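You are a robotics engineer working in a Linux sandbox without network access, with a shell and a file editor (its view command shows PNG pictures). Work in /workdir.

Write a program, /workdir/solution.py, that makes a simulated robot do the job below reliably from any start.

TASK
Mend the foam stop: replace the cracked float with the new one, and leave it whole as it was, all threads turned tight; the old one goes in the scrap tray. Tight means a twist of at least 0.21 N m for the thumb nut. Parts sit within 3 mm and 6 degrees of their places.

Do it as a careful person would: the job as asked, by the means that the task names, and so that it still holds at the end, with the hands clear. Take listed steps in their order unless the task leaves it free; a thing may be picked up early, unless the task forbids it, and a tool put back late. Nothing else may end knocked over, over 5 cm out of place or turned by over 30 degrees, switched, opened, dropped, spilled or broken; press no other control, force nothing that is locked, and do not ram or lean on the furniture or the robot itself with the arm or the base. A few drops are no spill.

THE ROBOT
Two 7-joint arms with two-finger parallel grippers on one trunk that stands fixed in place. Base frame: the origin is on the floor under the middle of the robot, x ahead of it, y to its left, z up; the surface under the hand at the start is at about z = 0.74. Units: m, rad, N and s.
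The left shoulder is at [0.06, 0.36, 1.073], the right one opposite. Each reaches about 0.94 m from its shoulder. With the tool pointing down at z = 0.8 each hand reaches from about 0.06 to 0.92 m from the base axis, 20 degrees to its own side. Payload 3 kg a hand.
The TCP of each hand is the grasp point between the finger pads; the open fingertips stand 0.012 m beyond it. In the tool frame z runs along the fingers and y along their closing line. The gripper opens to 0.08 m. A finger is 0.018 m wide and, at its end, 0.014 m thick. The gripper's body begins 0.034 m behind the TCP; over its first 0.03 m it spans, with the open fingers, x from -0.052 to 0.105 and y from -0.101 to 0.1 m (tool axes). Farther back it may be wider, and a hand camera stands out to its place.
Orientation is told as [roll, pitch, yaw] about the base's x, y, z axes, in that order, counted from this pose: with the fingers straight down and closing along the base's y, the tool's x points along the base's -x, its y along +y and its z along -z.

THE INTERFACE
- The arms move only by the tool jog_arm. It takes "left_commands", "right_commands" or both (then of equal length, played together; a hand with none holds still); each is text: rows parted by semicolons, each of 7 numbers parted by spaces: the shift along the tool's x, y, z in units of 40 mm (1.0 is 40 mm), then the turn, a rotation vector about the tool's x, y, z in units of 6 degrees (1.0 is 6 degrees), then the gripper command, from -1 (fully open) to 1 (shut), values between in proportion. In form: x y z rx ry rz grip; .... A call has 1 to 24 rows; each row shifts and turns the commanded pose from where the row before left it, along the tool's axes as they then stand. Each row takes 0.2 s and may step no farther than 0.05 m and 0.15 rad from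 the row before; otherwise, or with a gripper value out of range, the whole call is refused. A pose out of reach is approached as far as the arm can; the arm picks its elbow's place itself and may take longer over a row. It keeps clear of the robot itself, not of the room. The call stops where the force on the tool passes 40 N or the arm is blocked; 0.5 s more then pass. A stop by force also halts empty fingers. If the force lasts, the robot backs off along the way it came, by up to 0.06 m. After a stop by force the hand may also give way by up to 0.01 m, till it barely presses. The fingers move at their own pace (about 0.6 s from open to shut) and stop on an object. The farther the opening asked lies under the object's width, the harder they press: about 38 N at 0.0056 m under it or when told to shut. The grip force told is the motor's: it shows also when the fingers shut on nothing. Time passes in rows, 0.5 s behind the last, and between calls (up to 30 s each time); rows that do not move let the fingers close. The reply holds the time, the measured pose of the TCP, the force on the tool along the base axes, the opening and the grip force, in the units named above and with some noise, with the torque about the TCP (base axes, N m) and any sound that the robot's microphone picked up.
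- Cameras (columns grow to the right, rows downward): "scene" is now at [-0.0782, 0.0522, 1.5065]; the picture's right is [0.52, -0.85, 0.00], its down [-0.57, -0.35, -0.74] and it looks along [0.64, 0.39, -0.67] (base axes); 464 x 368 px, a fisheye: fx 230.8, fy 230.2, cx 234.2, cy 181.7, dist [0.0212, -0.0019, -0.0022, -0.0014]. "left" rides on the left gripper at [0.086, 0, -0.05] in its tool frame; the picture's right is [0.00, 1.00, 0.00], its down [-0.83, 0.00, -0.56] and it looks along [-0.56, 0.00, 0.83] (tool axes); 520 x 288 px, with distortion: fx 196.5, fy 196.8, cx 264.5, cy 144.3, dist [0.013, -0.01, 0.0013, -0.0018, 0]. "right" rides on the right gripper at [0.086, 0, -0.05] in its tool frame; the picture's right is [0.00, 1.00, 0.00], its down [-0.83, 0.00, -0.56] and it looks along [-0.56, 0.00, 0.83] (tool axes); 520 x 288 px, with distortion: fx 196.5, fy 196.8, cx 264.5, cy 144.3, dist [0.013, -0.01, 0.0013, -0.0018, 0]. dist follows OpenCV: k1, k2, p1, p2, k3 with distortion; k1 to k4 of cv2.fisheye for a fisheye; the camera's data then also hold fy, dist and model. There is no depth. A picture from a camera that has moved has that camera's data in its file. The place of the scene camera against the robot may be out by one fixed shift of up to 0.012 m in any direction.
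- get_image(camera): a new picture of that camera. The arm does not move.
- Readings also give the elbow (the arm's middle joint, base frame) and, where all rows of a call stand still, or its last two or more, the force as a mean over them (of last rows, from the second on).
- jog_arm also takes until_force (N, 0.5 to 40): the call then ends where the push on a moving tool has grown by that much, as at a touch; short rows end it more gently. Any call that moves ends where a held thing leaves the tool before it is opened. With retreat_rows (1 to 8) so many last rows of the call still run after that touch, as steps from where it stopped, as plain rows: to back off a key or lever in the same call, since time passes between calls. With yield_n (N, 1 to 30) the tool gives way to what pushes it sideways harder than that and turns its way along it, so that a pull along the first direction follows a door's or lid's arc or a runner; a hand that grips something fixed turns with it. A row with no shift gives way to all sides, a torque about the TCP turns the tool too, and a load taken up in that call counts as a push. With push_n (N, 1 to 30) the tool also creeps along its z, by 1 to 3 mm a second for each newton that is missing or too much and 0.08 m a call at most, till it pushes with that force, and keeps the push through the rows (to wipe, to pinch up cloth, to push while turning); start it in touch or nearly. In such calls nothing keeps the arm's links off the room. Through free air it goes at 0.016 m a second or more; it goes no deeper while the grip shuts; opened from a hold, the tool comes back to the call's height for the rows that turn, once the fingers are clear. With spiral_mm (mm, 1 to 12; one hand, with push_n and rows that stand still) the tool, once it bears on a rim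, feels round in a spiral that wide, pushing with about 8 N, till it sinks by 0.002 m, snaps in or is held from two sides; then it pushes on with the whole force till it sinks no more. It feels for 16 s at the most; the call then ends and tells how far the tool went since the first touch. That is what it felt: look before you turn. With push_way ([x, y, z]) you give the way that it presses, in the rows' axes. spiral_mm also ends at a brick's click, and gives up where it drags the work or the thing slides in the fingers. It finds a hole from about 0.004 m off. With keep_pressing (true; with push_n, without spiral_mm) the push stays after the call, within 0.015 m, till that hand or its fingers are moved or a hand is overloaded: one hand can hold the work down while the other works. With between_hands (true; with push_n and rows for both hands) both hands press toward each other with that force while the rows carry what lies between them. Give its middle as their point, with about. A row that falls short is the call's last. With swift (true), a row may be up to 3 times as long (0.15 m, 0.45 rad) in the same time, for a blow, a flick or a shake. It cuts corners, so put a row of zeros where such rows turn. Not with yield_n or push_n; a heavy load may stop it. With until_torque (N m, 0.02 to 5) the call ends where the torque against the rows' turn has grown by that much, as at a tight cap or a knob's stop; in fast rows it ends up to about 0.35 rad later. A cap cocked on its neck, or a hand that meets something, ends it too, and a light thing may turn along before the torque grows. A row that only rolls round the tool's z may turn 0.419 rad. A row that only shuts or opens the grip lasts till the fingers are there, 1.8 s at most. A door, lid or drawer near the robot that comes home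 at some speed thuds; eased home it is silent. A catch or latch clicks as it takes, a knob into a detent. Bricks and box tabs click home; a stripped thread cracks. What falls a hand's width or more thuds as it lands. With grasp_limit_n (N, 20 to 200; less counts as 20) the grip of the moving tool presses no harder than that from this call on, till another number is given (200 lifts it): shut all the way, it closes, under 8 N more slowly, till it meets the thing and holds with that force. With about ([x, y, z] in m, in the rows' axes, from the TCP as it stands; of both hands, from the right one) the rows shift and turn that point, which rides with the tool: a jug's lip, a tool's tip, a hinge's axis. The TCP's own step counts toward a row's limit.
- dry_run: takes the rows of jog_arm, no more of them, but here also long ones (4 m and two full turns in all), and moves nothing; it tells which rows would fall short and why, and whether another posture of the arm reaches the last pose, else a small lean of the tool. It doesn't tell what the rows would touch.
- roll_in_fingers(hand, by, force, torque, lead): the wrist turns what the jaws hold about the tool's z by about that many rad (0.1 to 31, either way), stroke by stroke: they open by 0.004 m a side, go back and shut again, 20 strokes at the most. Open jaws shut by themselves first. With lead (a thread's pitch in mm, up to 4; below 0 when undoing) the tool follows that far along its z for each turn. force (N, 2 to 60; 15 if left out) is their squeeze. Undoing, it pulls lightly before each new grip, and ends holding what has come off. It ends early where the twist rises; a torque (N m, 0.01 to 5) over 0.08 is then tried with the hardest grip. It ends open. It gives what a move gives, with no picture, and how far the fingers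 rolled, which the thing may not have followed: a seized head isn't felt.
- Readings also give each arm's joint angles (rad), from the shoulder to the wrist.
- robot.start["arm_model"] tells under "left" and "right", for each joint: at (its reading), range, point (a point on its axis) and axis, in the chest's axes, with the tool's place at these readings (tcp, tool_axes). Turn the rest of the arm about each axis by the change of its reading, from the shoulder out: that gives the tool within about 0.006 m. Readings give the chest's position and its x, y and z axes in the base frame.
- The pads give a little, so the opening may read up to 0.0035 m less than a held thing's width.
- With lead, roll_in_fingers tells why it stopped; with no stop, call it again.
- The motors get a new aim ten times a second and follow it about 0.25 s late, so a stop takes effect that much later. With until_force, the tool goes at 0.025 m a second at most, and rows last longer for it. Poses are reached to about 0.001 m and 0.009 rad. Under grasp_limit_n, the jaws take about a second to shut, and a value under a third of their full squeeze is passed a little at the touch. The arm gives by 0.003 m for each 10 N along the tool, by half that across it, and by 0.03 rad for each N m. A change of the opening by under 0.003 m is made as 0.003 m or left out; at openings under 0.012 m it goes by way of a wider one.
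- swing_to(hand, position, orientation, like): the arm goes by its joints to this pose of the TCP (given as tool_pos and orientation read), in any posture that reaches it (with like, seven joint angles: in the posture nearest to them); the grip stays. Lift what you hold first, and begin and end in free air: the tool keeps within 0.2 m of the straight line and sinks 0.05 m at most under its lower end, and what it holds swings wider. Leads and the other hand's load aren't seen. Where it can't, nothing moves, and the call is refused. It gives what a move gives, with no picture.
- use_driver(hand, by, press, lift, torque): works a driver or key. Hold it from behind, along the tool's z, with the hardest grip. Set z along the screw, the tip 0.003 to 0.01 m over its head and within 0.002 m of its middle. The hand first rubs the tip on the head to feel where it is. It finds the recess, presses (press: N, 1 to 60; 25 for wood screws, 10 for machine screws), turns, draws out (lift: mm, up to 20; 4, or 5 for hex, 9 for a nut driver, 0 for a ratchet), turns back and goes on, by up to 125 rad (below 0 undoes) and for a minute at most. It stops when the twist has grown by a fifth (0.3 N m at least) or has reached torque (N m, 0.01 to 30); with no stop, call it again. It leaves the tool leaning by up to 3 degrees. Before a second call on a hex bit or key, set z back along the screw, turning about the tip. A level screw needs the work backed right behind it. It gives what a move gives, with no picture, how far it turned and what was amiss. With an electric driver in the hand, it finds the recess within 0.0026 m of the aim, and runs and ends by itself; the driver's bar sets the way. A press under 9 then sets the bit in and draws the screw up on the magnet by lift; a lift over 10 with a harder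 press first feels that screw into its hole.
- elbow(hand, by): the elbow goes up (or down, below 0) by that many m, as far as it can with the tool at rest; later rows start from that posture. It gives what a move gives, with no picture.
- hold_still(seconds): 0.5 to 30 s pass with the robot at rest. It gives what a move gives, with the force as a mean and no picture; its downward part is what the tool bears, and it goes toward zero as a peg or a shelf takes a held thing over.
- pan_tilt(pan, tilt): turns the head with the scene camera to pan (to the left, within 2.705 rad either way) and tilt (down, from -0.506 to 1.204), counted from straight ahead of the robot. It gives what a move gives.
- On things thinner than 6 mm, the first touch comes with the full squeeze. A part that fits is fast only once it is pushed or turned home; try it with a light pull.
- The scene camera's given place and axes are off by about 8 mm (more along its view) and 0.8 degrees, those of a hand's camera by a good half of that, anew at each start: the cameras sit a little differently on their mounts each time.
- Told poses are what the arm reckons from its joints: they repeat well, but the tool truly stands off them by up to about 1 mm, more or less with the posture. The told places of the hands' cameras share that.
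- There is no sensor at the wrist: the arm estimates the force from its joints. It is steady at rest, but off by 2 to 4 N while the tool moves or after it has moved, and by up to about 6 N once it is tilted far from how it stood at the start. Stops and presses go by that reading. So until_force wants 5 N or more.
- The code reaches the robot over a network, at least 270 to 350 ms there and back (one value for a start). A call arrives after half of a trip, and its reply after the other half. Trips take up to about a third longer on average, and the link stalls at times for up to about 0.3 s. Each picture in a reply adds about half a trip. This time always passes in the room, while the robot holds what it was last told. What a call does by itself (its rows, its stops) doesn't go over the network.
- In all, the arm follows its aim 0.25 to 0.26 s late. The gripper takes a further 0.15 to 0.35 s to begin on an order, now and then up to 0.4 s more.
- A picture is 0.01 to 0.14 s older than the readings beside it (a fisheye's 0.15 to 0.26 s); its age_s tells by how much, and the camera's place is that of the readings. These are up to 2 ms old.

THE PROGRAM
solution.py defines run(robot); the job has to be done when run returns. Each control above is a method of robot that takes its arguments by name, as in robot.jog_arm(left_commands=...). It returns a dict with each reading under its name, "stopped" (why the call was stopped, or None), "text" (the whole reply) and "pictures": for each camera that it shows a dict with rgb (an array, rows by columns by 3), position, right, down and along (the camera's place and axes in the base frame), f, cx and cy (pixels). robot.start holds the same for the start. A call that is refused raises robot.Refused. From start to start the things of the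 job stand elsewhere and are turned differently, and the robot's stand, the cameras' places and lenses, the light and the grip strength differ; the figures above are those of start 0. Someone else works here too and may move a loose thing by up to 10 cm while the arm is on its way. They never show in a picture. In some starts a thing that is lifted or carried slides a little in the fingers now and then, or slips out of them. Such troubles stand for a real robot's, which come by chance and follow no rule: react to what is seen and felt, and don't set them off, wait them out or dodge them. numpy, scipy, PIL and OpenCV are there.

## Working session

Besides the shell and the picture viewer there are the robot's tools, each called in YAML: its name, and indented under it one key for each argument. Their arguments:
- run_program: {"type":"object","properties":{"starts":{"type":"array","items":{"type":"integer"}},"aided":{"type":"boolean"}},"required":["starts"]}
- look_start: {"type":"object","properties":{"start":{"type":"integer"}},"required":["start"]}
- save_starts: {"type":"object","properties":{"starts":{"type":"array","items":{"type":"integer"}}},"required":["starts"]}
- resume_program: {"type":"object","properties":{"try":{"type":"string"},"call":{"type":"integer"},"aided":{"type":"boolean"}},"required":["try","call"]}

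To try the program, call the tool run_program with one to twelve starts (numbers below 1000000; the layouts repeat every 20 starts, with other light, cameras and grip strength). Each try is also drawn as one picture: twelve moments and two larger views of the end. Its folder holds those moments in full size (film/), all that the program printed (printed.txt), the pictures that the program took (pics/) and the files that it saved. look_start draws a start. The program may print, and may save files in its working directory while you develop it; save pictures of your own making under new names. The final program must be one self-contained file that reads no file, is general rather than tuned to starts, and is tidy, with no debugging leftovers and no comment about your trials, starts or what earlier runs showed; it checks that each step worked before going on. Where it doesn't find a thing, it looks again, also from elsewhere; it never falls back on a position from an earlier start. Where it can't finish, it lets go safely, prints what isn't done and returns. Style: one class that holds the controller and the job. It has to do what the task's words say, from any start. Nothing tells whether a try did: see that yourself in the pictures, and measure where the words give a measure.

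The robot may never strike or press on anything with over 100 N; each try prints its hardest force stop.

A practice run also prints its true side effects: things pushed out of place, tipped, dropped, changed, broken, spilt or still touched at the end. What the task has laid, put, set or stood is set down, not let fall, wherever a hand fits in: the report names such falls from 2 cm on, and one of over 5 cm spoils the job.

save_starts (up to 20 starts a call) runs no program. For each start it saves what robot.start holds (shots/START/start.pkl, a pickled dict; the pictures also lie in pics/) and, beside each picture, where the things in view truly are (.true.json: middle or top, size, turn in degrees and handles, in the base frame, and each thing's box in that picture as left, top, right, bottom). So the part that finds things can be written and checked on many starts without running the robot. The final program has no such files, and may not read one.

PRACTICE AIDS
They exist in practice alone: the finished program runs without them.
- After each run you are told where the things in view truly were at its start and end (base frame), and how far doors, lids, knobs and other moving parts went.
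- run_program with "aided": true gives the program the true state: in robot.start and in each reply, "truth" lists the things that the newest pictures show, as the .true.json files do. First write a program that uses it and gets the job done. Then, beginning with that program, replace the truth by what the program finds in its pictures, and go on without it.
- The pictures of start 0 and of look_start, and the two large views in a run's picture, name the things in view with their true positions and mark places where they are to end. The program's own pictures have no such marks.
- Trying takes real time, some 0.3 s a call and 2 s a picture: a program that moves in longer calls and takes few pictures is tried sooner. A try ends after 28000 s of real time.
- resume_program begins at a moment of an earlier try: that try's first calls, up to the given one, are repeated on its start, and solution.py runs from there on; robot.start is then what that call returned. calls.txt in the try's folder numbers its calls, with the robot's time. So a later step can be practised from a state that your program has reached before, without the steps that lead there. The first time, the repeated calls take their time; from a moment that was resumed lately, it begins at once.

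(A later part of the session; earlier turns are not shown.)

```bash
cd /workdir; wc -l dev/main.py; sed -n 1,420p dev/main.py
```

```text
1134 dev/main.py
"""Mends the foam stop: the thumb nut, the head and the sight tube come off, the cracked float goes into
the scrap tray, the new float goes onto the rod, and the rest goes back with the nut turned tight.

The hand cameras are calibrated on the nut; parts are found by fitting the edges of their turned shapes
to the pictures. A hand's pose is [x, y, z, roll, tilt, yaw], as the robot reads it.
"""
from types import SimpleNamespace

import cv2
import numpy as np
from scipy.spatial.transform import Rotation

UP = np.array([0.0, 0.0, 1.0])
SIDE = {"left": 1, "right": -1}
SHOULDER = {hand: np.array([0.06, 0.36 * side]) for hand, side in SIDE.items()}
SHOULDER_HEIGHT, UPPER_ARM, FOREARM, WRIST_OFFSET, HAND_LENGTH = 1.073, 0.327, 0.393, 0.088, 0.207
WRIST_TURNS = np.radians(np.arange(-105, 196, 15))  # yaw of the right hand against its arm; the left is mirrored
TILT, BACK_TILT = 0.87, -0.45  # how far a hand can lean either way at the table; TILT takes the palm past the rod
HOVER = 0.085  # height over a grip from which a part is looked at
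WOOD = (0.32, 0.38)  # the table's colour, to which pictures are balanced: log of red over green, and of green over blue
FAINT = 0.23  # share of its edges by which a part counts as seen where it is known to be


def turned_part(label, sections, seat, tilt, rise, plain, reversible):
    """A round part: its half sections (radius and height in mm, anticlockwise), the height of its middle
    over the table when fitted, the hand's tilt and height over that middle for fitting it, and the share
    of its edges by which it counts as seen anywhere."""
    sections = np.array(sections, float) / 1000
    return SimpleNamespace(label=label, sections=sections, radius=sections[..., 0].max(), half=sections[..., 1].max(),
                           seat=seat, tilt=tilt, rise=rise, plain=plain, reversible=reversible)


NUT = [[(4.2, -10), (9, -10), (9, -3.7), (16.4, -3.7), (16.4, 10), (4.2, 10)]]
HEAD = [[(4.3, -13), (18, -13), (18, -3.2), (26.6, -3.2), (26.5, 13), (4.3, 13)]]
TUBE = [[(21.9, h), (25.3, h), (25.3, h + 1.4), (21.9, h + 1.4)] for h in (-40, 38.6)]  # its two frosted rims
FLOAT = [[(6.6, -19), (12, -19), (17, -13.8), (17, 13.8), (12, 19), (6.6, 19)]]
PARTS = {
    "nut": turned_part("thumb nut", NUT, 0.153, 0.0, 0.005, 0.35, False),
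    "head": turned_part("chamber head", HEAD, 0.130, 0.0, 0.003, 0.47, False),
    "tube": turned_part("sight tube", TUBE, 0.085, TILT, 0.024, 0.38, True),
    "old": turned_part("cracked float", FLOAT, 0.072, TILT, 0.008, 0.36, True),
    "new": turned_part("new float", FLOAT, 0.072, TILT, 0.007, 0.4, True),
}
ROD_TOP, THREAD, PITCH_MM, TIGHT = 0.157, 0.007, 1.25, 0.21  # THREAD: the nut's travel from loose to home
PLATE, TRAY, TRAY_HEIGHT, TRAY_FLOOR = (0.14, 0.10), (0.13, 0.10), 0.028, 0.004
TALL = 0.28  # height granted to whatever else stands on the table

CELL = 0.003
GRID = np.stack(np.meshgrid(np.arange(0.12, 1.1, CELL), np.arange(-0.7, 0.7, CELL), indexing="ij"), axis=-1)


# Geometry

def unit(vectors):
    return vectors / np.maximum(np.linalg.norm(vectors, axis=-1, keepdims=True), 1e-12)


def ramp(x, zero, one):
    return np.clip((x - zero) / (one - zero), 0.0, 1.0)


def wrap(angle):
    return (angle + np.pi) % (2 * np.pi) - np.pi


def level(angle):
    """Level unit vectors with these headings."""
    return np.stack([np.cos(angle), np.sin(angle), np.zeros_like(angle)], axis=-1)


def heading(vector):
    return np.arctan2(vector[1], vector[0])


def gap(a, b):
    """Distance as seen from above."""
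    return np.linalg.norm(a[..., :2] - b[..., :2], axis=-1)


def circle(radius, height, count):
    return radius * level(np.linspace(0, 2 * np.pi, count, endpoint=False)) + height * UP


def turn(vector):
    return cv2.Rodrigues(np.asarray(vector, float))[0]


def frame_of(axis):
    """Axes (columns) whose third is `axis`."""
    x = unit(np.cross([0.0, 1.0, 0.0] if abs(axis[1]) < 0.9 else [1.0, 0.0, 0.0], axis))
    return np.column_stack([x, np.cross(axis, x), axis])


def tool_axes(pose):
    return Rotation.from_euler("xyz", pose[..., 3:]).as_matrix() * [-1, 1, -1]


def shifted(pose, shift):
    return pose + np.r_[shift, 0, 0, 0]


def half_height(name, axis):
    """Half the height that a part takes up with its axis this way."""
    kind = PARTS[name]
    return kind.half * abs(axis[2]) + kind.radius * np.hypot(axis[0], axis[1])


def resting_axes(name):
    """The ways a part can rest on the table: on an end, or on its side at some heading."""
    if PARTS[name].reversible:
        return [UP, *level(np.radians(np.arange(0, 180, 20)))]
    return [UP, -UP, *level(np.radians(np.arange(0, 360, 30)))]


def righting_tilt(name, tilt, axis):
    """For a part with this axis in the tool's axes: the tilt at which to set it down, and the quarter turns
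    it is then still from upright. None for those where no tilt brings it nearer than the present one."""
    if abs(axis[1]) > 0.7:
        return tilt, None
    upright = np.arctan2(-axis[0], axis[2]) + np.pi
    upright = tilt + (wrap(2 * (upright - tilt)) / 2 if PARTS[name].reversible else wrap(upright - tilt))
    nearest = np.clip(upright, BACK_TILT, TILT + 0.1)
    if abs(upright - nearest) > 0.1:
        nearest = np.clip(upright, BACK_TILT, TILT)
    for quarters in (0, 1):
        if abs(abs(upright - nearest) - quarters * np.pi / 2) < 0.33 and (not quarters or abs(nearest - tilt) > 1):
            return nearest, quarters
    return tilt, None


def sweep(profile, ys):
    """Points every few millimetres along a profile in the tool's x and z, repeated at each y."""
    corners = np.array(profile)
    return [(x, y, z) for a, b in zip(corners, corners[1:])
            for x, z in np.linspace(a, b, int(np.linalg.norm(b - a) / 0.008) + 2) for y in ys]


def hand_points(opening):
    """Points on the fingers, the palm, its socket and the camera, in the tool's axes."""
    fingers = [(x, side * (opening / 2 + y), z) for x in (-0.009, 0, 0.009) for side in (-1, 1)
               for y, z in ((0, 0.012), (0.007, 0.012), (0.014, 0.012), (0.02, -0.012))]
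    palm = sweep([(-0.032, -0.044), (-0.02, -0.034), (0.02, -0.034), (0.032, -0.044)], np.linspace(-0.101, 0.101, 17))
    socket = sweep([(-0.038, -0.045), (-0.052, -0.045), (-0.052, -0.09)], (-0.018, -0.006, 0.006, 0.018))
    camera = sweep([(0.055, -0.07), (0.072, -0.04), (0.112, -0.04), (0.112, -0.085)], (-0.018, 0, 0.018))
    return np.vstack([fingers, palm, socket, camera])


def arm_spheres(hand, poses):
    """Spheres around the wrist and the forearm, the elbow being up: their middles for each pose, and their radii."""
    along, shoulder = tool_axes(poses)[..., 2], np.r_[SHOULDER[hand], SHOULDER_HEIGHT]
    wrist = hub = poses[:, :3] - HAND_LENGTH * along
    for _ in range(3):
        span = np.linalg.norm(wrist - shoulder, axis=1, keepdims=True)
        out = (wrist - shoulder) / span
        way = np.clip((span ** 2 + UPPER_ARM ** 2 - FOREARM ** 2) / (2 * span), -UPPER_ARM, UPPER_ARM)
        elbow = shoulder + way * out + np.sqrt(UPPER_ARM ** 2 - way ** 2) * unit(UP - out[:, 2:] * out)
        back = unit(elbow - wrist)
        side = unit(np.cross(along, back))
        wrist = hub + WRIST_OFFSET * np.cross(side, along)
    spheres = [(hub + way * along, radius) for way, radius in ((0.07, 0.068), (0.01, 0.068), (-0.04, 0.058))]
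    spheres += [(wrist + way * back + aside * side, radius) for way, aside, radius in (
        (0, 0, 0.06), (0, 0.075, 0.06), (0.08, 0.085, 0.05), (0.16, 0.06, 0.065), (0.24, 0.01, 0.075), (0.35, 0, 0.08))]
    return np.stack([middle for middle, _ in spheres], axis=1), np.array([radius for _, radius in spheres])


def strain(hand, pose):
    """A rough measure of how awkward a pose is for the arm: stretched, folded, or with the wrist bent or wound."""
    along = tool_axes(pose)[:, 2]
    wrist = pose[:2] - HAND_LENGTH * along[:2] - SHOULDER[hand]
    wound = SIDE[hand] * (heading(pose[:2] - SHOULDER[hand]) - pose[5])
    return (((np.linalg.norm(wrist) - 0.54) / 0.23) ** 4 + ((wound - 0.8) / 2.9) ** 4
            + 8 * max(along[:2] @ unit(wrist) - 0.3, 0) ** 2)


# Pictures

def make_view(picture, pose, opening):
    """A hand camera's picture, with that hand's pose and opening and a colour cue (0 to 1) for each thing."""
    rgb = picture["rgb"].astype(np.float32)
    soft = cv2.GaussianBlur(rgb, (0, 0), 0.8)
    log = np.log(soft + 8)
    a, b, value = log[..., 0] - log[..., 1], log[..., 1] - log[..., 2], soft.max(axis=2)
    warm = (a + b > 0.2) & (np.abs(a - b) < 0.25)
    shade = np.ones_like(value)
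    if warm.mean() > 0.1:
        a, b = a + WOOD[0] - np.median(a[warm]), b + WOOD[1] - np.median(b[warm])
        shade = value / np.median(value[warm])
    lit_cork = ramp(b - a, -0.14, 0.21) * ramp(a + b, 0.2, 0.35) * ramp(np.minimum(a, b - 0.1), 0.5, 0.4)
    shaded_cork = ramp(a, 0.35, 0.45) * ramp(b, 0.3, 0.42) * ramp(b, 0.75, 0.65) * ramp(shade, 0.95, 0.75)
    grey = ramp(a, 0.28, 0.14) * ramp(a + b, -0.6, -0.35)
    streak = ramp(cv2.morphologyEx(log.min(axis=2), cv2.MORPH_TOPHAT, np.ones((17, 17), np.uint8)), 0.2, 0.55)
    cues = {
        "wood": ramp(a + b, 0.25, 0.4) * ramp(np.abs(a - b), 0.25, 0.17) * ramp(a + b, 1.1, 0.95),
        "tray": ramp(a - b, 0.3, 0.5) * ramp(a, 0.45, 0.6),
        "nut": ramp(-(a + b), 0.25, 0.6),
        "head": grey * ramp(value, 225, 190),
        "rims": grey * streak,
        "tube": grey * (0.6 + 0.4 * streak),
        "old": np.maximum(lit_cork, shaded_cork),
        "new": ramp(a + b, 0.78, 0.98) * ramp(b - 0.5 * a, 0.0, 0.12) * ramp(a, 0.36, 0.44) * ramp(value, 50, 90),
    }
    return SimpleNamespace(
        lab=cv2.cvtColor(cv2.GaussianBlur(rgb, (0, 0), 0.6) / 255, cv2.COLOR_RGB2Lab), cues=cues,
        eye=np.array(picture["position"], float),
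        axes=np.array([picture["right"], picture["down"], picture["along"]], float),
        focal=np.array([picture["f"], picture["fy"]]), middle=np.array([picture["cx"], picture["cy"]]),
        dist=np.array(picture["dist"], float), tcp=pose[:3], tool=tool_axes(pose), opening=opening)


def remount(view, error):
    """The view with its camera shifted by error[:3] and turned by error[3:], in its own axes."""
    return SimpleNamespace(**{**vars(view), "eye": view.eye + error[:3] @ view.axes,
                              "axes": turn(error[3:]) @ view.axes})


def project(view, points):
    """Pixels of points in the base frame; far outside the picture for what the lens does not cover."""
    q = (points - view.eye) @ view.axes.T
    depth = np.maximum(q[..., 2], 1e-6)
    x, y = q[..., 0] / depth, q[..., 1] / depth
    r2 = np.minimum(x * x + y * y, 4.0)
    k1, k2, p1, p2, k3 = view.dist
    gain = 1 + r2 * (k1 + r2 * (k2 + r2 * k3))
    bent = np.stack([x * gain + 2 * p1 * x * y + p2 * (r2 + 2 * x * x),
                     y * gain + p1 * (r2 + 2 * y * y) + 2 * p2 * x * y], axis=-1)
    return np.where((r2 < 4.0)[..., None], bent * view.focal + view.middle, -1e3)


def sample(image, pixels):
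    at = pixels.astype(np.float32)
    return cv2.remap(image, at[..., 0], at[..., 1], cv2.INTER_LINEAR, borderMode=cv2.BORDER_REPLICATE)


def in_sight(view, points):
    """The points' pixels, and which of them lie in the picture and are not hidden by the hand's own fingers."""
    pixels = project(view, points)
    height, width = view.lab.shape[:2]
    seen = np.all((pixels > 1) & (pixels < [width - 2, height - 2]), axis=-1)
    eye = (view.eye - view.tcp) @ view.tool
    ray = (points - view.eye) @ view.tool
    for x in (0.011, -0.011):
        share = (x - eye[0]) / np.minimum(ray[..., 0], -1e-6)
        y, z = np.abs(eye[1] + share * ray[..., 1]) - view.opening / 2, eye[2] + share * ray[..., 2]
        seen &= ~((share < 1) & (z < 0.014) & (y > -0.001) & (y < 0.02 + np.maximum(-z, 0)))
    return pixels, seen


def plan_view(view, cue, height):
    """A cue as it lies on the grid at this height, 0 where that is out of sight, and the cells in sight."""
    pixels, seen = in_sight(view, np.dstack([GRID, np.full(GRID.shape[:2], height)]))
    return sample(cue, pixels) * seen, seen


def blobs(plan, radius):
    """High where a patch of about that radius stands out on the grid."""
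    return cv2.GaussianBlur(plan, (0, 0), 0.75 * radius / CELL) - cv2.GaussianBlur(plan, (0, 0), 1.9 * radius / CELL)


def peaks(plan, least, count):
    """Height and place of the highest peaks on the grid, highest first."""
    cells = np.argwhere((plan > least) & (plan == cv2.dilate(plan, np.ones((11, 11), np.uint8))))
    return sorted(((plan[i, j], GRID[i, j]) for i, j in cells), key=lambda peak: -peak[0])[:count]


def match_rectangle(plan, size, allowed):
    """The rectangle, centred on an allowed cell, where `plan` is most positive inside and most negative
    just outside: how well it matches (up to 1), its middle and its heading."""
    steps = np.arange(-36, 37) * CELL
    offsets = np.stack(np.meshgrid(steps, steps, indexing="ij"), axis=-1)
    best = (-1.0, None, None)
    for angle in np.radians(np.arange(0, 180, 6)):
        beyond = np.max(np.abs(offsets @ turn(angle * UP)[:2, :2]) - np.array(size) / 2, axis=-1)
        kernel = (beyond < 0) * 1.0 - ((beyond > 0) & (beyond < 0.02))
        match = cv2.filter2D(plan, -1, kernel / np.abs(kernel).sum(), borderType=cv2.BORDER_CONSTANT) * allowed
        if match.max() > best[0]:
            best = (match.max(), GRID[np.unravel_index(match.argmax(), match.shape)], angle)
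    return best


def inside_section(section, points):
    """Which points (in the part's axes) lie in the solid that the section sweeps."""
    r, h = np.hypot(points[..., 0], points[..., 1]), points[..., 2]
    inside = np.zeros(r.shape, bool)
    for (r0, h0), (r1, h1) in zip(section, np.roll(section, -1, axis=0)):
        if h0 != h1:
            inside ^= ((h0 > h) != (h1 > h)) & (r < r0 + (h - h0) * (r1 - r0) / (h1 - h0))
    return inside


def edge_points(name, eye, focal):
    """Edges of a part as seen from `eye`, in the part's axes: points, outward directions, tangents,
    and which of them lie on its outline."""
    kind, opaque, edges = PARTS[name], name != "tube", []
    spacing = max(2.0 * np.linalg.norm(eye) / focal, 0.0012)

    def flank(r, h, side):
        normal = unit(np.array([side[1], -side[0]]))
        cosine = (r - normal[1] / normal[0] * (eye[2] - h)) / max(np.hypot(*eye[:2]), 1e-9)
        for sign in (1, -1) if abs(cosine) < 1 else ():
            radial = level(heading(eye) + sign * np.arccos(cosine))
            along, count = side[0] * radial + side[1] * UP, int(np.linalg.norm(side) / spacing) + 1
            line = r * radial + h * UP + (np.arange(count) + 0.5)[:, None] / count * along
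            face = normal[0] * radial + normal[1] * UP
            edges.append([line, 0 * line + face, 0 * line + unit(along), np.ones(count, bool)])

    for section in kind.sections:
        sides = np.roll(section, -1, axis=0) - section
        normals = unit(np.column_stack([sides[:, 1], -sides[:, 0]]))
        for i, (r, h) in enumerate(section):
            if sides[i - 1, 0] * sides[i, 1] > sides[i - 1, 1] * sides[i, 0]:
                radial = circle(1, 0, int(2 * np.pi * r / spacing) + 6)
                ring = r * radial + h * UP
                faces = [n[0] * radial + n[1] * UP for n in (normals[i - 1], normals[i])]
                facing = sum(np.sum(face * (eye - ring), axis=1) > 0 for face in faces)
                keep = facing >= 1 if opaque else facing == 1
                edges.append([a[keep] for a in (ring, sum(faces), np.cross(UP, radial), (facing == 1) & (r > 0.008))])
            if normals[i, 0] > 0.1 and opaque:
                flank(r, h, sides[i])
    if not opaque:
        flank(kind.radius - 0.002, -kind.half, np.array([0, 2 * kind.half]))
    points, outward, tangents, outline = (np.concatenate(column) for column in zip(*edges))
    if not opaque:
        return points, outward, tangents, outline
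    steps = np.geomspace(0.0008, 0.05, 14)[:, None, None] * unit(eye - points)
    lifted = points + 0.0002 * unit(outward)
    free = ~inside_section(kind.sections[0], lifted + steps).any(axis=0)
    outline &= ~inside_section(kind.sections[0], lifted - steps).any(axis=0)
    return points[free], outward[free], tangents[free], outline[free]


def find_edges(view, name, centre, frame, reach):
    """Searches `reach` pixels across each modelled edge. Returns the model's points (in the part's axes),
    the directions of search, the pixels found, and weights that average 1 if every edge shows clearly."""
    local, outward, tangent, outline = edge_points(name, (view.eye - centre) @ frame, view.focal[0])
    points = centre + local @ frame.T
    pixels, seen = in_sight(view, points)
    strokes = project(view, points + 1e-4 * tangent @ frame.T) - pixels
    length = np.linalg.norm(strokes, axis=1) + 1e-6
    across = unit(strokes)[:, ::-1] * [1, -1]
    across *= np.sign(np.sum(across * (project(view, points + 1e-4 * outward @ frame.T) - pixels), axis=1))[:, None]
    offsets = np.arange(-reach - 2.5, reach + 2.6, 0.5)
    lines = pixels[:, None] + offsets[None, :, None] * across[:, None]
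    lab, cue = sample(view.lab, lines), sample(view.cues[name], lines)
    slope = np.linalg.norm(lab[:, 6:-4] - lab[:, 4:-6], axis=2)
    inner, outer = np.maximum(cue[:, :-10], cue[:, 2:-8]), cue[:, 8:-2]
    gate = np.where(outline[:, None], np.clip(inner - 0.8 * outer, 0, 1), np.maximum(inner, outer))
    offsets = offsets[5:-5]
    peak = np.zeros(slope.shape, bool)
    peak[:, 1:-1] = (slope[:, 1:-1] >= slope[:, :-2]) & (slope[:, 1:-1] > slope[:, 2:])
    merit = np.sqrt(slope) * gate * peak * np.exp(-0.5 * (offsets / reach) ** 2)
    best, row = np.clip(merit.argmax(axis=1), 1, len(offsets) - 2), np.arange(len(local))
    low, top, high = slope[row, best - 1], slope[row, best], slope[row, best + 1]
    shift = offsets[best] + 0.25 * np.clip((low - high) / np.minimum(low - 2 * top + high, -1e-6), -1, 1)
    weight = ramp(top, 1.5, 5.0) * ramp(gate[row, best], 0.1, 0.5) * peak[row, best] * seen
    length = np.minimum(length / np.mean(length), 2)
    return local, across, pixels + shift[:, None] * across, weight * length, length


def fit_edges(scene, spread, reaches=(0.008, 0.006, 0.004, 0.002, 0.001, 0.001)):
    """Adjusts the unknowns x, zero within `spread` beforehand, till the modelled edges lie on those in the
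    pictures. scene(x) lists (view, name, centre, frame). Returns x and the share of the edges matched."""
    x = np.zeros(len(spread))
    scale = np.mean([view.focal[0] / np.linalg.norm(centre - view.eye) for view, _, centre, _ in scene(x)])
    for reach in np.clip(np.round(scale * np.array(reaches)), 2, 30):
        if any(np.linalg.norm(centre - view.eye) < 0.045 for view, _, centre, _ in scene(x)):
            return x, 0.0
        found = [find_edges(*item, reach) for item in scene(x)]
        weight = np.concatenate([edges[3] for edges in found])
        if weight.mean() < 0.1:
            return x, 0.0

        def misses(values):
            return np.concatenate([np.sum((project(view, centre + local @ frame.T) - pixels) * across, axis=1)
                                   for (view, _, centre, frame), (local, across, pixels, *_) in zip(scene(values), found)])

        miss = misses(x)
        slopes = np.column_stack([(misses(x + step) - miss) / 0.01 for step in np.diag(0.01 * spread)])
        move = np.zeros(len(x))
        for width in reach * np.array([0.6, 0.4, 0.3, 0.3]):
            weighted = slopes.T * weight / (1 + ((miss + slopes @ move) / width) ** 2) ** 2
            move = -np.linalg.solve(weighted @ slopes + 4 * np.eye(len(x)), weighted @ miss + 4 * x / spread)
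        x = x + move * spread
    matched = np.exp(-0.5 * ((miss + slopes @ move) / 0.8) ** 2) * weight
    sides = np.maximum(circle(1, 0, 8)[:, :2] @ np.vstack([edges[1] for edges in found]).T, 0) ** 8
    shares = sides @ matched / (sides @ np.concatenate([edges[4] for edges in found]) + 1e-9)
    return x, np.sort(shares)[:7].mean()


def fit_part(view, name, centre, axis, spread, basis=np.eye(3)):
    """The part's pose near the given one. `spread` tells how far it may be shifted along, and turned about,
    the columns of `basis`."""
    start = frame_of(axis)

    def pose(x):
        return centre + basis @ x[:3], turn(basis @ x[3:]) @ start

    x, score = fit_edges(lambda x: [(view, name, *pose(x))], np.array(spread))
    centre, frame = pose(x)
    return SimpleNamespace(centre=centre, axis=frame[:, 2], score=score)


def best_fit(fits, least=FAINT):
    """The fit that matches best, or None if none matches."""
    return max((fit for fit in fits if fit and fit.score > least), key=lambda fit: fit.score, default=None)


class FoamStopJob:
    """The controller and the job. A step that goes wrong raises RuntimeError and is tried again."""

    def __init__(self, robot):
        self.robot = robot
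        self.state = robot.start
        self.aim = {hand: self.measured(hand) for hand in SIDE}  # the poses as commanded
        self.jaws = dict.fromkeys(SIDE, 0.08)  # the openings as commanded
        self.mount = {hand: np.zeros(6) for hand in SIDE}  # how each camera sits off its told place
        self.table = 0.74
        self.rod = {}  # foot of the rod's axis, as each hand finds it
        self.pipes = None  # heading of the stop's two fittings
        self.tray = None
        self.parts = dict.fromkeys(PARTS)  # where each part rests; None while it is held or lost
```

```bash
cd /workdir; sed -n 420,800p dev/main.py
```

```text
        self.parts = dict.fromkeys(PARTS)  # where each part rests; None while it is held or lost
        self.last_place = {}  # where each part was last seen, or slipped from
        self.mirages = {name: [] for name in PARTS}  # places where a part seemed to be from afar, but was not
        self.held = None
        self.chosen, self.failures = None, []  # the hand and pose last chosen, and those with which a step went wrong
        self.wood_room = self.edge_room = self.tall_room = self.surface = None  # maps of the table

    # Moving

    def measured(self, hand):
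        """The hand's pose as read, its yaw unwound by the last joint's angle."""
        pose = np.r_[self.state[f"{hand}_tool_pos"], self.state[f"{hand}_orientation"]]
        wrist = pose[:3] - HAND_LENGTH * tool_axes(pose)[:, 2]
        wound = heading(wrist[:2] - SHOULDER[hand]) + SIDE[hand] * self.state[f"{hand}_joint angles"][6]
        pose[5] = wound + wrap(pose[5] - wound)
        return pose

    def command(self, hand, control, goal=None, /, **options):
        """Calls a control that moves `hand`, to `goal` if that is known. Returns why it was stopped, if it was."""
        self.state = getattr(self.robot, control)(**options)
        pose, stopped = self.measured(hand), self.state["stopped"]
        if goal is not None and np.all(np.abs(pose - goal) < [0.0025] * 3 + [0.025] * 3):
            pose = goal + 0.3 * (pose - goal)
        self.aim[hand] = pose
        if self.held and ("left the tool" in (stopped or "") or self.state[f"{self.held.hand}_opening"] < 0.012):
            name, self.held = self.held.name, None
            self.last_place[name] = pose[:3]
            raise RuntimeError(f"the {PARTS[name].label} has slipped out of the fingers")
        return stopped

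    def rows(self, hand, poses):
        axes = tool_axes(poses)
        shifts = np.einsum("ni,nij->nj", np.diff(poses[:, :3], axis=0), axes[:-1]) / 0.04
        turns = Rotation.from_matrix(axes[:-1].transpose(0, 2, 1) @ axes[1:]).as_rotvec() / np.radians(6)
        grip = np.full(len(shifts), 1 - self.jaws[hand] / 0.04)
        return {f"{hand}_commands": "; ".join(" ".join(f"{value:.5f}" for value in row)
                                              for row in np.column_stack([shifts, turns, grip]))}

    @staticmethod
    def line(start, goal, stride, swing):
        change = goal - start
        count = max(np.linalg.norm(change[:3]) / stride, np.linalg.norm(change[3:]) / swing, 1)
        return np.linspace(start, goal, int(np.ceil(count)) + 1)

    def jog(self, hand, goal, stride, swing=0.13, **options):
        """Goes straight to `goal` in rows of that size. Returns why it was stopped, if it was."""
        poses = self.line(self.aim[hand], goal, stride, swing)
        for first in range(0, len(poses) - 1, 24):
            part = poses[first:first + 25]
            stopped = self.command(hand, "jog_arm", part[-1], **self.rows(hand, part), **options)
            if stopped:
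                return stopped
        return None

    def move(self, hand, goal, stride=None):
        """Goes through free air to `goal`, more gently with a part in the hand."""
        for _ in range(3):
            if np.all(np.abs(goal - self.aim[hand]) < [0.002] * 3 + [0.02] * 3):
                return
            stopped = self.jog(hand, goal, stride or (0.025 if self.held else 0.045), 0.1 if self.held else 0.13)
            if stopped:
                raise RuntimeError(f"the {hand} hand was stopped on its way: {stopped}")
        raise RuntimeError(f"the {hand} hand does not reach its aim")

    def lower(self, hand, depth, stride):
        """Goes straight down by `depth`, or till the hand or its load touches. Returns whether it touched."""
        return bool(self.jog(hand, shifted(self.aim[hand], -depth * UP), stride, until_force=6))

    def rise(self, hand):
        """Goes straight up to a height for looking, and clear of the rod if it is near."""
        pose = self.aim[hand]
        height = min(pose[2] + HOVER, max(pose[2], self.table + 0.16))
        if self.rod and gap(pose, self.rod[hand]) < 0.05:
            height = max(height, self.over_rod(hand, pose))
        if height > pose[2] + 0.002:
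            stopped = self.jog(hand, shifted(pose, (height - pose[2]) * UP), 0.012)
            if stopped:
                raise RuntimeError(f"the {hand} hand was stopped on its way up: {stopped}")

    def set_jaws(self, hand, opening, force=30):
        self.jaws[hand] = min(opening, 0.08)
        self.jog(hand, self.aim[hand], 1, grasp_limit_n=force)

    # Planning

    def obstacles(self):
        """What stands on the table, as upright cylinders: x, y, top and radius."""
        foot = self.rod["right"]
        things = [(foot + ROD_TOP * UP, 0.005), (foot + 0.053 * UP, 0.036)]
        if self.pipes is not None:
            things += [(foot + side * way * level(self.pipes) + 0.032 * UP, 0.011)
                       for side in (-1, 1) for way in (0.044, 0.056, 0.068)]
        if self.tray:
            corners = np.array([(1, 1), (-1, 1), (-1, -1), (1, -1), (1, 1)]) * TRAY / 2
            for start, end in zip(corners, corners[1:]):
                things += [(self.tray.centre + self.tray.axes @ [x, y, TRAY_HEIGHT], 0.003)
                           for x, y in np.linspace(start, end, 16)]
        for name, part in self.parts.items():
            if part:
                kind, top = PARTS[name], part.centre + half_height(name, part.axis) * UP
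                way = max(kind.half - 0.6 * kind.radius, 0) * part.axis * [1, 1, 0]
                things += [(top + side * way, kind.radius) for side in (-1, 0, 1)]
        return np.array([(*top, radius) for top, radius in things])

    def outline(self, hand):
        """Points on the hand and its load, in the tool's axes."""
        if not self.held:
            return hand_points(self.jaws[hand])
        kind, frame = PARTS[self.held.name], frame_of(self.held.axis)
        load = np.vstack([circle(share * kind.radius, end * kind.half, 12) for end in (-1, 1) for share in (0.5, 1)])
        return np.vstack([hand_points(self.held.width + 0.015), self.held.centre + load @ frame.T])

    def clearance(self, hand, poses, obstacles):
        """For each pose, the least distance of the arm and its load from the obstacles and from anything tall."""
        points = poses[:, None, :3] + self.outline(hand) @ tool_axes(poses).transpose(0, 2, 1)
        middles, radii = arm_spheres(hand, poses)
        points, radii = np.hstack([points, middles]), np.r_[np.zeros(points.shape[1]), radii]
        beside, above = gap(points[:, :, None], obstacles) - obstacles[:, 3], points[..., 2:] - obstacles[:, 2]
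        apart = np.where((beside > 0) & (above > 0), np.hypot(beside, above), np.maximum(beside, above)).min(axis=2)
        height = points[..., 2] - self.table
        room = sample(self.tall_room, (points[..., 1::-1] - GRID[0, 0, ::-1]) / CELL)
        return (np.minimum(apart, np.maximum(room + 0.15 * height, height - TALL)) - radii).min(axis=1)

    def over_rod(self, hand, pose):
        """The height of the TCP at which the hand and its load pass over the rod."""
        lowest = (self.outline(hand) @ tool_axes(pose)[2]).min()
        return self.table + ROD_TOP + (0.025 if self.held else 0.045) - lowest

    def route(self, hand, goal):
        """Corners of the lowest clear way to `goal`: up, across and down."""
        obstacles, start = self.obstacles(), self.aim[hand]
        margin = min(0.03, self.clearance(hand, np.array([start, goal]), obstacles).min() - 0.002)
        across = self.line(start, goal, 0.01, 0.08)
        across[:, 2] = max(start[2], goal[2])
        while across[0, 2] < self.table + TALL + 0.1 and self.clearance(hand, across, obstacles).min() < margin:
            across[:, 2] += 0.02
        return [across[0], across[-1], goal]

    def travel(self, hand, goal):
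        for corner in self.route(hand, goal):
            self.move(hand, corner)

    def park(self, hand):
        self.travel(hand, np.array([0.36, 0.47 * SIDE[hand], self.table + 0.36, 0, 0, -0.3 * SIDE[hand]]))

    def postures(self, hand, point, tilt, offset=np.zeros(3), yaws=None, cost=0.0):
        """The clear poses that put `offset` (tool's axes) on `point`, each as (cost, hand, pose)."""
        bearing = heading(point[:2] - SHOULDER[hand])
        turns = WRIST_TURNS if yaws is None else 0.8 + wrap(SIDE[hand] * (bearing - np.array(yaws)) - 0.8)
        poses = np.array([[*point, 0, tilt, bearing - SIDE[hand] * angle] for angle in turns])
        poses[:, :3] -= tool_axes(poses) @ offset
        obstacles = self.obstacles()
        obstacles[gap(obstacles, point) < 0.03, 2] = 0
        rooms = self.clearance(hand, poses, obstacles)
        costs = cost + 2 * ramp(rooms, 0.03, 0) ** 2 + 0.08 * np.abs(poses[:, 5] - self.aim[hand][5])
        for failed_hand, failed in self.failures:
            alike = np.abs(poses - failed) < [0.04] * 3 + [1, 0.2, 0.5]
            costs += alike[:, :3].all(axis=1) + 2 * (failed_hand == hand) * alike.all(axis=1)
        return [(cost + strain(hand, pose), hand, pose) for cost, pose, room in zip(costs, poses, rooms) if room > 0.001]

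    def hover(self, hand, pose):
        """The pose from which the hand goes straight down to `pose`."""
        height = self.over_rod(hand, pose) if gap(pose, self.rod[hand]) < 0.05 else 0
        return shifted(pose, max(height - pose[2], 0.04 if self.held else HOVER) * UP)

    def choose(self, postures, purpose, descend=True):
        """The cheapest posture that the arm reaches, the other hand being out of its way."""
        for _, hand, pose in sorted(postures, key=lambda posture: posture[0])[:16]:
            self.park("left" if hand == "right" else "right")
            corners = [self.aim[hand], *self.route(hand, self.hover(hand, pose) if descend else pose), pose]
            poses = np.vstack([corners[0], *(self.line(a, b, 0.2, 0.5)[1:] for a, b in zip(corners, corners[1:]))])
            if len(poses) <= 25 and "fall short" not in self.robot.dry_run(**self.rows(hand, poses))["text"]:
                self.chosen = hand, pose
                return self.chosen
        raise RuntimeError(f"no hand reaches {purpose}")

    def free_spots(self, hand):
        """Bare places on the table near the stop, with room around them and far from its edge; the handiest first."""
        spots = GRID[::7, ::7].reshape(-1, 2)
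        room, edge = self.wood_room[::7, ::7].ravel(), self.edge_room[::7, ::7].ravel()
        obstacles = self.obstacles()
        apart = (gap(spots[:, None], obstacles) - obstacles[:, 3]).min(axis=1)
        cost = (4 * gap(spots, self.rod[hand]) + ((gap(spots, SHOULDER[hand]) - 0.52) / 0.2) ** 2
                + 3 * ramp(room, 0.1, 0.04) ** 2 + 3 * ramp(apart, 0.11, 0.04) ** 2 + 3 * ramp(edge, 0.25, 0.05) ** 2)
        return [(cost[i], np.r_[spots[i], self.table]) for i in np.argsort(cost)[:30:2]
                if room[i] > 0.045 and apart[i] > 0.045]

    # Seeing

    def look(self, hand):
        picture = self.robot.get_image(camera=hand)["pictures"][hand]
        return remount(make_view(picture, self.measured(hand), self.state[f"{hand}_opening"]), self.mount[hand])

    def map_table(self, views):
        """Maps the table: where it is bare, and where something large, such as the leaflet, stands on it."""
        def mask(cells, operation, size):
            return cv2.morphologyEx(cells.astype(np.uint8), operation, np.ones((int(size / CELL) | 1,) * 2, np.uint8))

        def distance(cells):
            return cv2.distanceTransform(cells.astype(np.uint8), cv2.DIST_L2, 5) * CELL

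        def share(cue):
            plans, seen = zip(*(plan_view(view, view.cues[cue], self.table) for view in views))
            return np.sum(plans, axis=0) / np.maximum(np.sum(seen, axis=0), 1)

        wood = mask(share("wood") > 0.45, cv2.MORPH_OPEN, 0.03)
        known = wood | mask(share("tray") > 0.3, cv2.MORPH_OPEN, 0.03)
        front = GRID[np.argmax(wood.mean(axis=1) > 0.15), 0, 0]
        disc = cv2.getStructuringElement(cv2.MORPH_ELLIPSE, (int(0.14 / CELL) | 1,) * 2)
        tall = cv2.morphologyEx(1 - known, cv2.MORPH_OPEN, disc)
        for _ in range(12):
            tall = mask(tall, cv2.MORPH_DILATE, CELL * 2) & (1 - known)
        self.surface = (tall == 0) & (GRID[..., 0] >= front)
        tall[GRID[..., 0] < front + 0.1] = 0
        self.tall_room = distance(1 - tall) - 3 * distance(tall)
        self.wood_room = distance(mask(wood, cv2.MORPH_CLOSE, 0.015) & self.surface)
        self.edge_room = distance(self.surface)

    def guesses(self, view, name):
        """Places and axes at which the picture may show the part resting on the table."""
        kind = PARTS[name]
        cue, found = ramp(view.cues[name], 0.55, 0.85) if name == "old" else view.cues[name], []
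        for height, axes in ((min(kind.half, kind.radius), resting_axes(name)), (1.9 * kind.half, [UP])):
            plan = cv2.morphologyEx(plan_view(view, cue, self.table + height)[0], cv2.MORPH_CLOSE, np.ones((5, 5)))
            found += [(place, axis) for _, place in peaks(blobs(plan, kind.radius) * self.surface, 0.06, 4) for axis in axes]
        if name == "tube":
            rims, plan = cv2.dilate(view.cues["rims"], np.ones((3, 3), np.uint8)), 0
            shifts = np.round(circle(kind.radius - 0.0015, 0, 16)[:, :2] / CELL).astype(int)
            for height in (0, 2 * kind.half):
                layer = plan_view(view, rims, self.table + height)[0]
                plan = plan + np.mean([np.roll(layer, shift, axis=(0, 1)) for shift in shifts], axis=0) / 2
            found += [(place, UP) for _, place in peaks(plan * self.surface, 0.25, 5)]
        return found

    def fit_resting(self, view, name, centre, axis):
        if gap(centre, self.rod["right"]) < 0.03:
            return fit_part(view, name, centre, axis, (0.003, 0.003, 0.005, 0.05, 0.05, 0.05))
        lean = 0.01 if abs(axis[2]) > 0.98 else 0.1
        return fit_part(view, name, centre, axis, (0.01, 0.01, 0.001, lean, lean, 0.3))

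    def spot(self, view, name):
        """The part anywhere in the picture, on the table or on the rod; None if it is not seen."""
        foot, kind = self.rod["right"], PARTS[name]
        taken = [part.centre for other, part in self.parts.items() if part and other != name]
        taken += [foot, *self.mirages[name]]
        poses = [(np.r_[place, self.table + half_height(name, axis)], axis) for place, axis in self.guesses(view, name)
                 if gap(np.array(taken), place).min() > 0.02]
        poses += [(foot + height * UP, UP) for height in np.arange(kind.seat, ROD_TOP + kind.half + 0.004, 0.007)]
        first = best_fit((self.fit_resting(view, name, *pose) for pose in poses), least=0.15)
        if not first or gap(first.centre, foot) < 0.03:
            return best_fit([first], kind.plain)
        sight = (first.centre - view.eye) / (first.centre[2] - view.eye[2])
        poses = [(first.centre + (self.table + half_height(name, axis) - first.centre[2]) * sight + shift, axis)
                 for axis in resting_axes(name) for shift in circle(0.004 * abs(axis[2]), 0, 4 if axis[2] else 1)]
        return best_fit([first, *(self.fit_resting(view, name, *pose) for pose in poses)], kind.plain)

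    def confirm(self, hand, name):
        """Looks whether the part is where it was thought to be. Notes where it is, or that it is not seen."""
        view, part = self.look(hand), self.parts[name]
        found = best_fit([self.fit_resting(view, name, part.centre, part.axis)], FAINT if part.sure else PARTS[name].plain)
        other = None if found and found.score > 0.5 and part.axis[2] > 0.98 and part.sure else self.spot(view, name)
        if other and (not found or other.score > found.score + 0.1 * part.sure):
            found = other
        if not found:
            self.forget(name)
            raise RuntimeError(f"the {PARTS[name].label} is not seen where it was")
        self.note(name, found, sure=gap(found.centre, view.eye) < 0.15)

    def forget(self, name):
        """Counts a part as lost. A place where it was only seen from afar is passed over in the next search."""
        part, self.parts[name] = self.parts[name], None
        if not part.sure:
            self.mirages[name].append(part.centre)

    def note(self, name, part, sure=False, fitted=False):
        """Records where a part rests. `sure`: its way up was seen from near; `fitted`: it is known to be in its seat."""
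        if part:
            axis = -part.axis if PARTS[name].reversible and part.axis[2] < 0 else part.axis
            part = SimpleNamespace(centre=part.centre, axis=UP if axis[2] > 0.995 else axis, sure=sure, fitted=fitted)
            self.last_place[name] = part.centre
        self.parts[name] = part

    def spot_tray(self, view):
        """Notes where the picture shows the tray; returns it, or None."""
        plan = plan_view(view, view.cues["tray"] - view.cues["wood"], self.table + TRAY_HEIGHT * 0.75)[0]
        match, place, angle = match_rectangle(plan, TRAY, self.surface & (cv2.blur(plan, (25, 25)) > 0.15))
        if match < 0.5:
            return None
        self.tray = SimpleNamespace(centre=np.r_[place, self.table], axes=turn(angle * UP))
        return self.tray

    def search(self, find, label, near):
        """Looks at one place of the table after another, beginning at `near`, till find(view) gives something.
        The tool points at the place, so that neither the fingers nor their load hide it."""
        places = [np.array([x, y]) for x in (0.35, 0.55, 0.75) for y in (-0.4, -0.15, 0.1, 0.35)]
        for distance, tilt in ((0.23, 0.3), (0.17, 0.5)):
            for place in [near[:2], *sorted(places, key=lambda place: gap(place, near))]:
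                postures = [posture for hand in ([self.held.hand] if self.held else SIDE) for posture in self.postures(
                    hand, np.r_[place, self.table], self.aim[hand][4] if self.held else tilt, distance * UP,
                    cost=gap(self.aim[hand], place))]
                try:
                    hand, pose = self.choose(postures, "a place to look from", descend=False)
                except RuntimeError:
                    continue
                self.travel(hand, pose)
                found = find(self.look(hand))
                if found:
                    return found
            self.mirages = {name: [] for name in PARTS}
        raise LookupError(f"the {label} is nowhere to be seen")

    def inspect(self):
        """Measures how the part sits in the fingers. If it has slid, then most likely straight down."""
        held = self.held
        view = self.look(held.hand)
        centre, axis = self.load()
        basis = np.column_stack([np.cross(view.tool[:, 1], UP), view.tool[:, 1], UP])
        sunk, free = (best_fit((fit_part(view, held.name, centre - slide * UP, axis, spread, basis)
                                for slide in (0, 0.006, 0.012, 0.018, -0.006)))
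                      for spread in ((0.0001, 0.001, 0.005, 0.005, 0.005, 0.005),
                                     (0.005, 0.001, 0.005, 0.005, 0.05, 0.005)))
        found = free if free and (not sunk or free.score > sunk.score + 0.12) else sunk
        if found:
            held.centre = (found.centre - view.tcp) @ view.tool * [1, 0, 1]
            axis = unit(found.axis @ view.tool * [1, 0, 1])
            if not held.axis[1] and axis @ held.axis < np.cos(0.05):
                held.axis = axis

    def load(self):
        """The middle and the axis of the held part, in the base frame."""
        pose = self.measured(self.held.hand)
        return pose[:3] + tool_axes(pose) @ self.held.centre, tool_axes(pose) @ self.held.axis

    # Getting to know the place

    def find_stop(self):
        """Looks at the table from above with both hands till the nut shows on top of the stop."""
        views = []
        for x, y in ((0.42, 0.18), (0.55, 0.16), (0.36, 0.3), (0.6, 0.3)):
            for hand in sorted(SIDE, key=lambda hand: -SIDE[hand] * self.aim[hand][1]):
                self.move(hand, np.array([x, y * SIDE[hand], self.table + 0.4, 0, 0.1, 0]))
                views.append(self.look(hand))
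            self.map_table(views)
            plans = [plan_view(view, view.cues["nut"], self.table + PARTS["nut"].seat)[0] for view in views]
            agreed = np.sort([blobs(plan, PARTS["nut"].radius) for plan in plans], axis=0)[-2]
            for _, place in peaks(agreed * self.surface, 0.15, 1):
                return np.r_[place, self.table], views
        raise LookupError("the foam stop is nowhere to be seen")

    def calibrate(self, hand):
        """Looks at the nut from several sides, which gives the rod's place and the camera's true mounting."""
        self.park("left" if hand == "right" else "right")
        self.mount[hand] = np.zeros(6)
        top = self.rod[hand] + PARTS["nut"].seat * UP
        bearing, views = heading(top[:2] - SHOULDER[hand]), []
        for angle, tilt, height in ((0, 0, 0.11), (-1.2, 0, 0.08), (1, 0, 0.07), (2.4, 0, 0.07), (2.1, TILT, 0.075)):
            yaw = bearing - SIDE[hand] * angle
            postures = self.postures(hand, top + height * UP, tilt, yaws=yaw + np.array([0, -0.3, 0.3]))
            postures = [(abs(pose[5] - yaw), hand, pose) for _, _, pose in postures]
            try:
                self.travel(*self.choose(postures, "a view of the nut", descend=False))
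                views.append(self.look(hand))
            except RuntimeError as trouble:
                print(f"One view is left out: {trouble}.")
        if len(views) >= 3:
            x, score = fit_edges(lambda x: [(remount(view, x[:6]), "nut", top + x[6:], np.eye(3)) for view in views],
                                 np.array([0.004] * 3 + [0.007] * 3 + [0.01, 0.01, 0.003]),
                                 (0.018, 0.012, 0.008, 0.005, 0.003, 0.002, 0.001, 0.001))
            if score > 0.5:
                self.mount[hand] = x[:6]
                self.rod[hand] = self.rod[hand] + x[6:]
                return [remount(view, x[:6]) for view in views]
        raise RuntimeError(f"the nut is not seen well enough by the {hand} hand")

    def survey(self):
        foot, views = self.find_stop()
        self.rod = {hand: foot for hand in SIDE}
        self.note("head", SimpleNamespace(centre=foot + PARTS["head"].seat * UP, axis=UP))
        for hand in SIDE:
            views += self.calibrate(hand)
        self.table = np.mean([foot[2] for foot in self.rod.values()])
```

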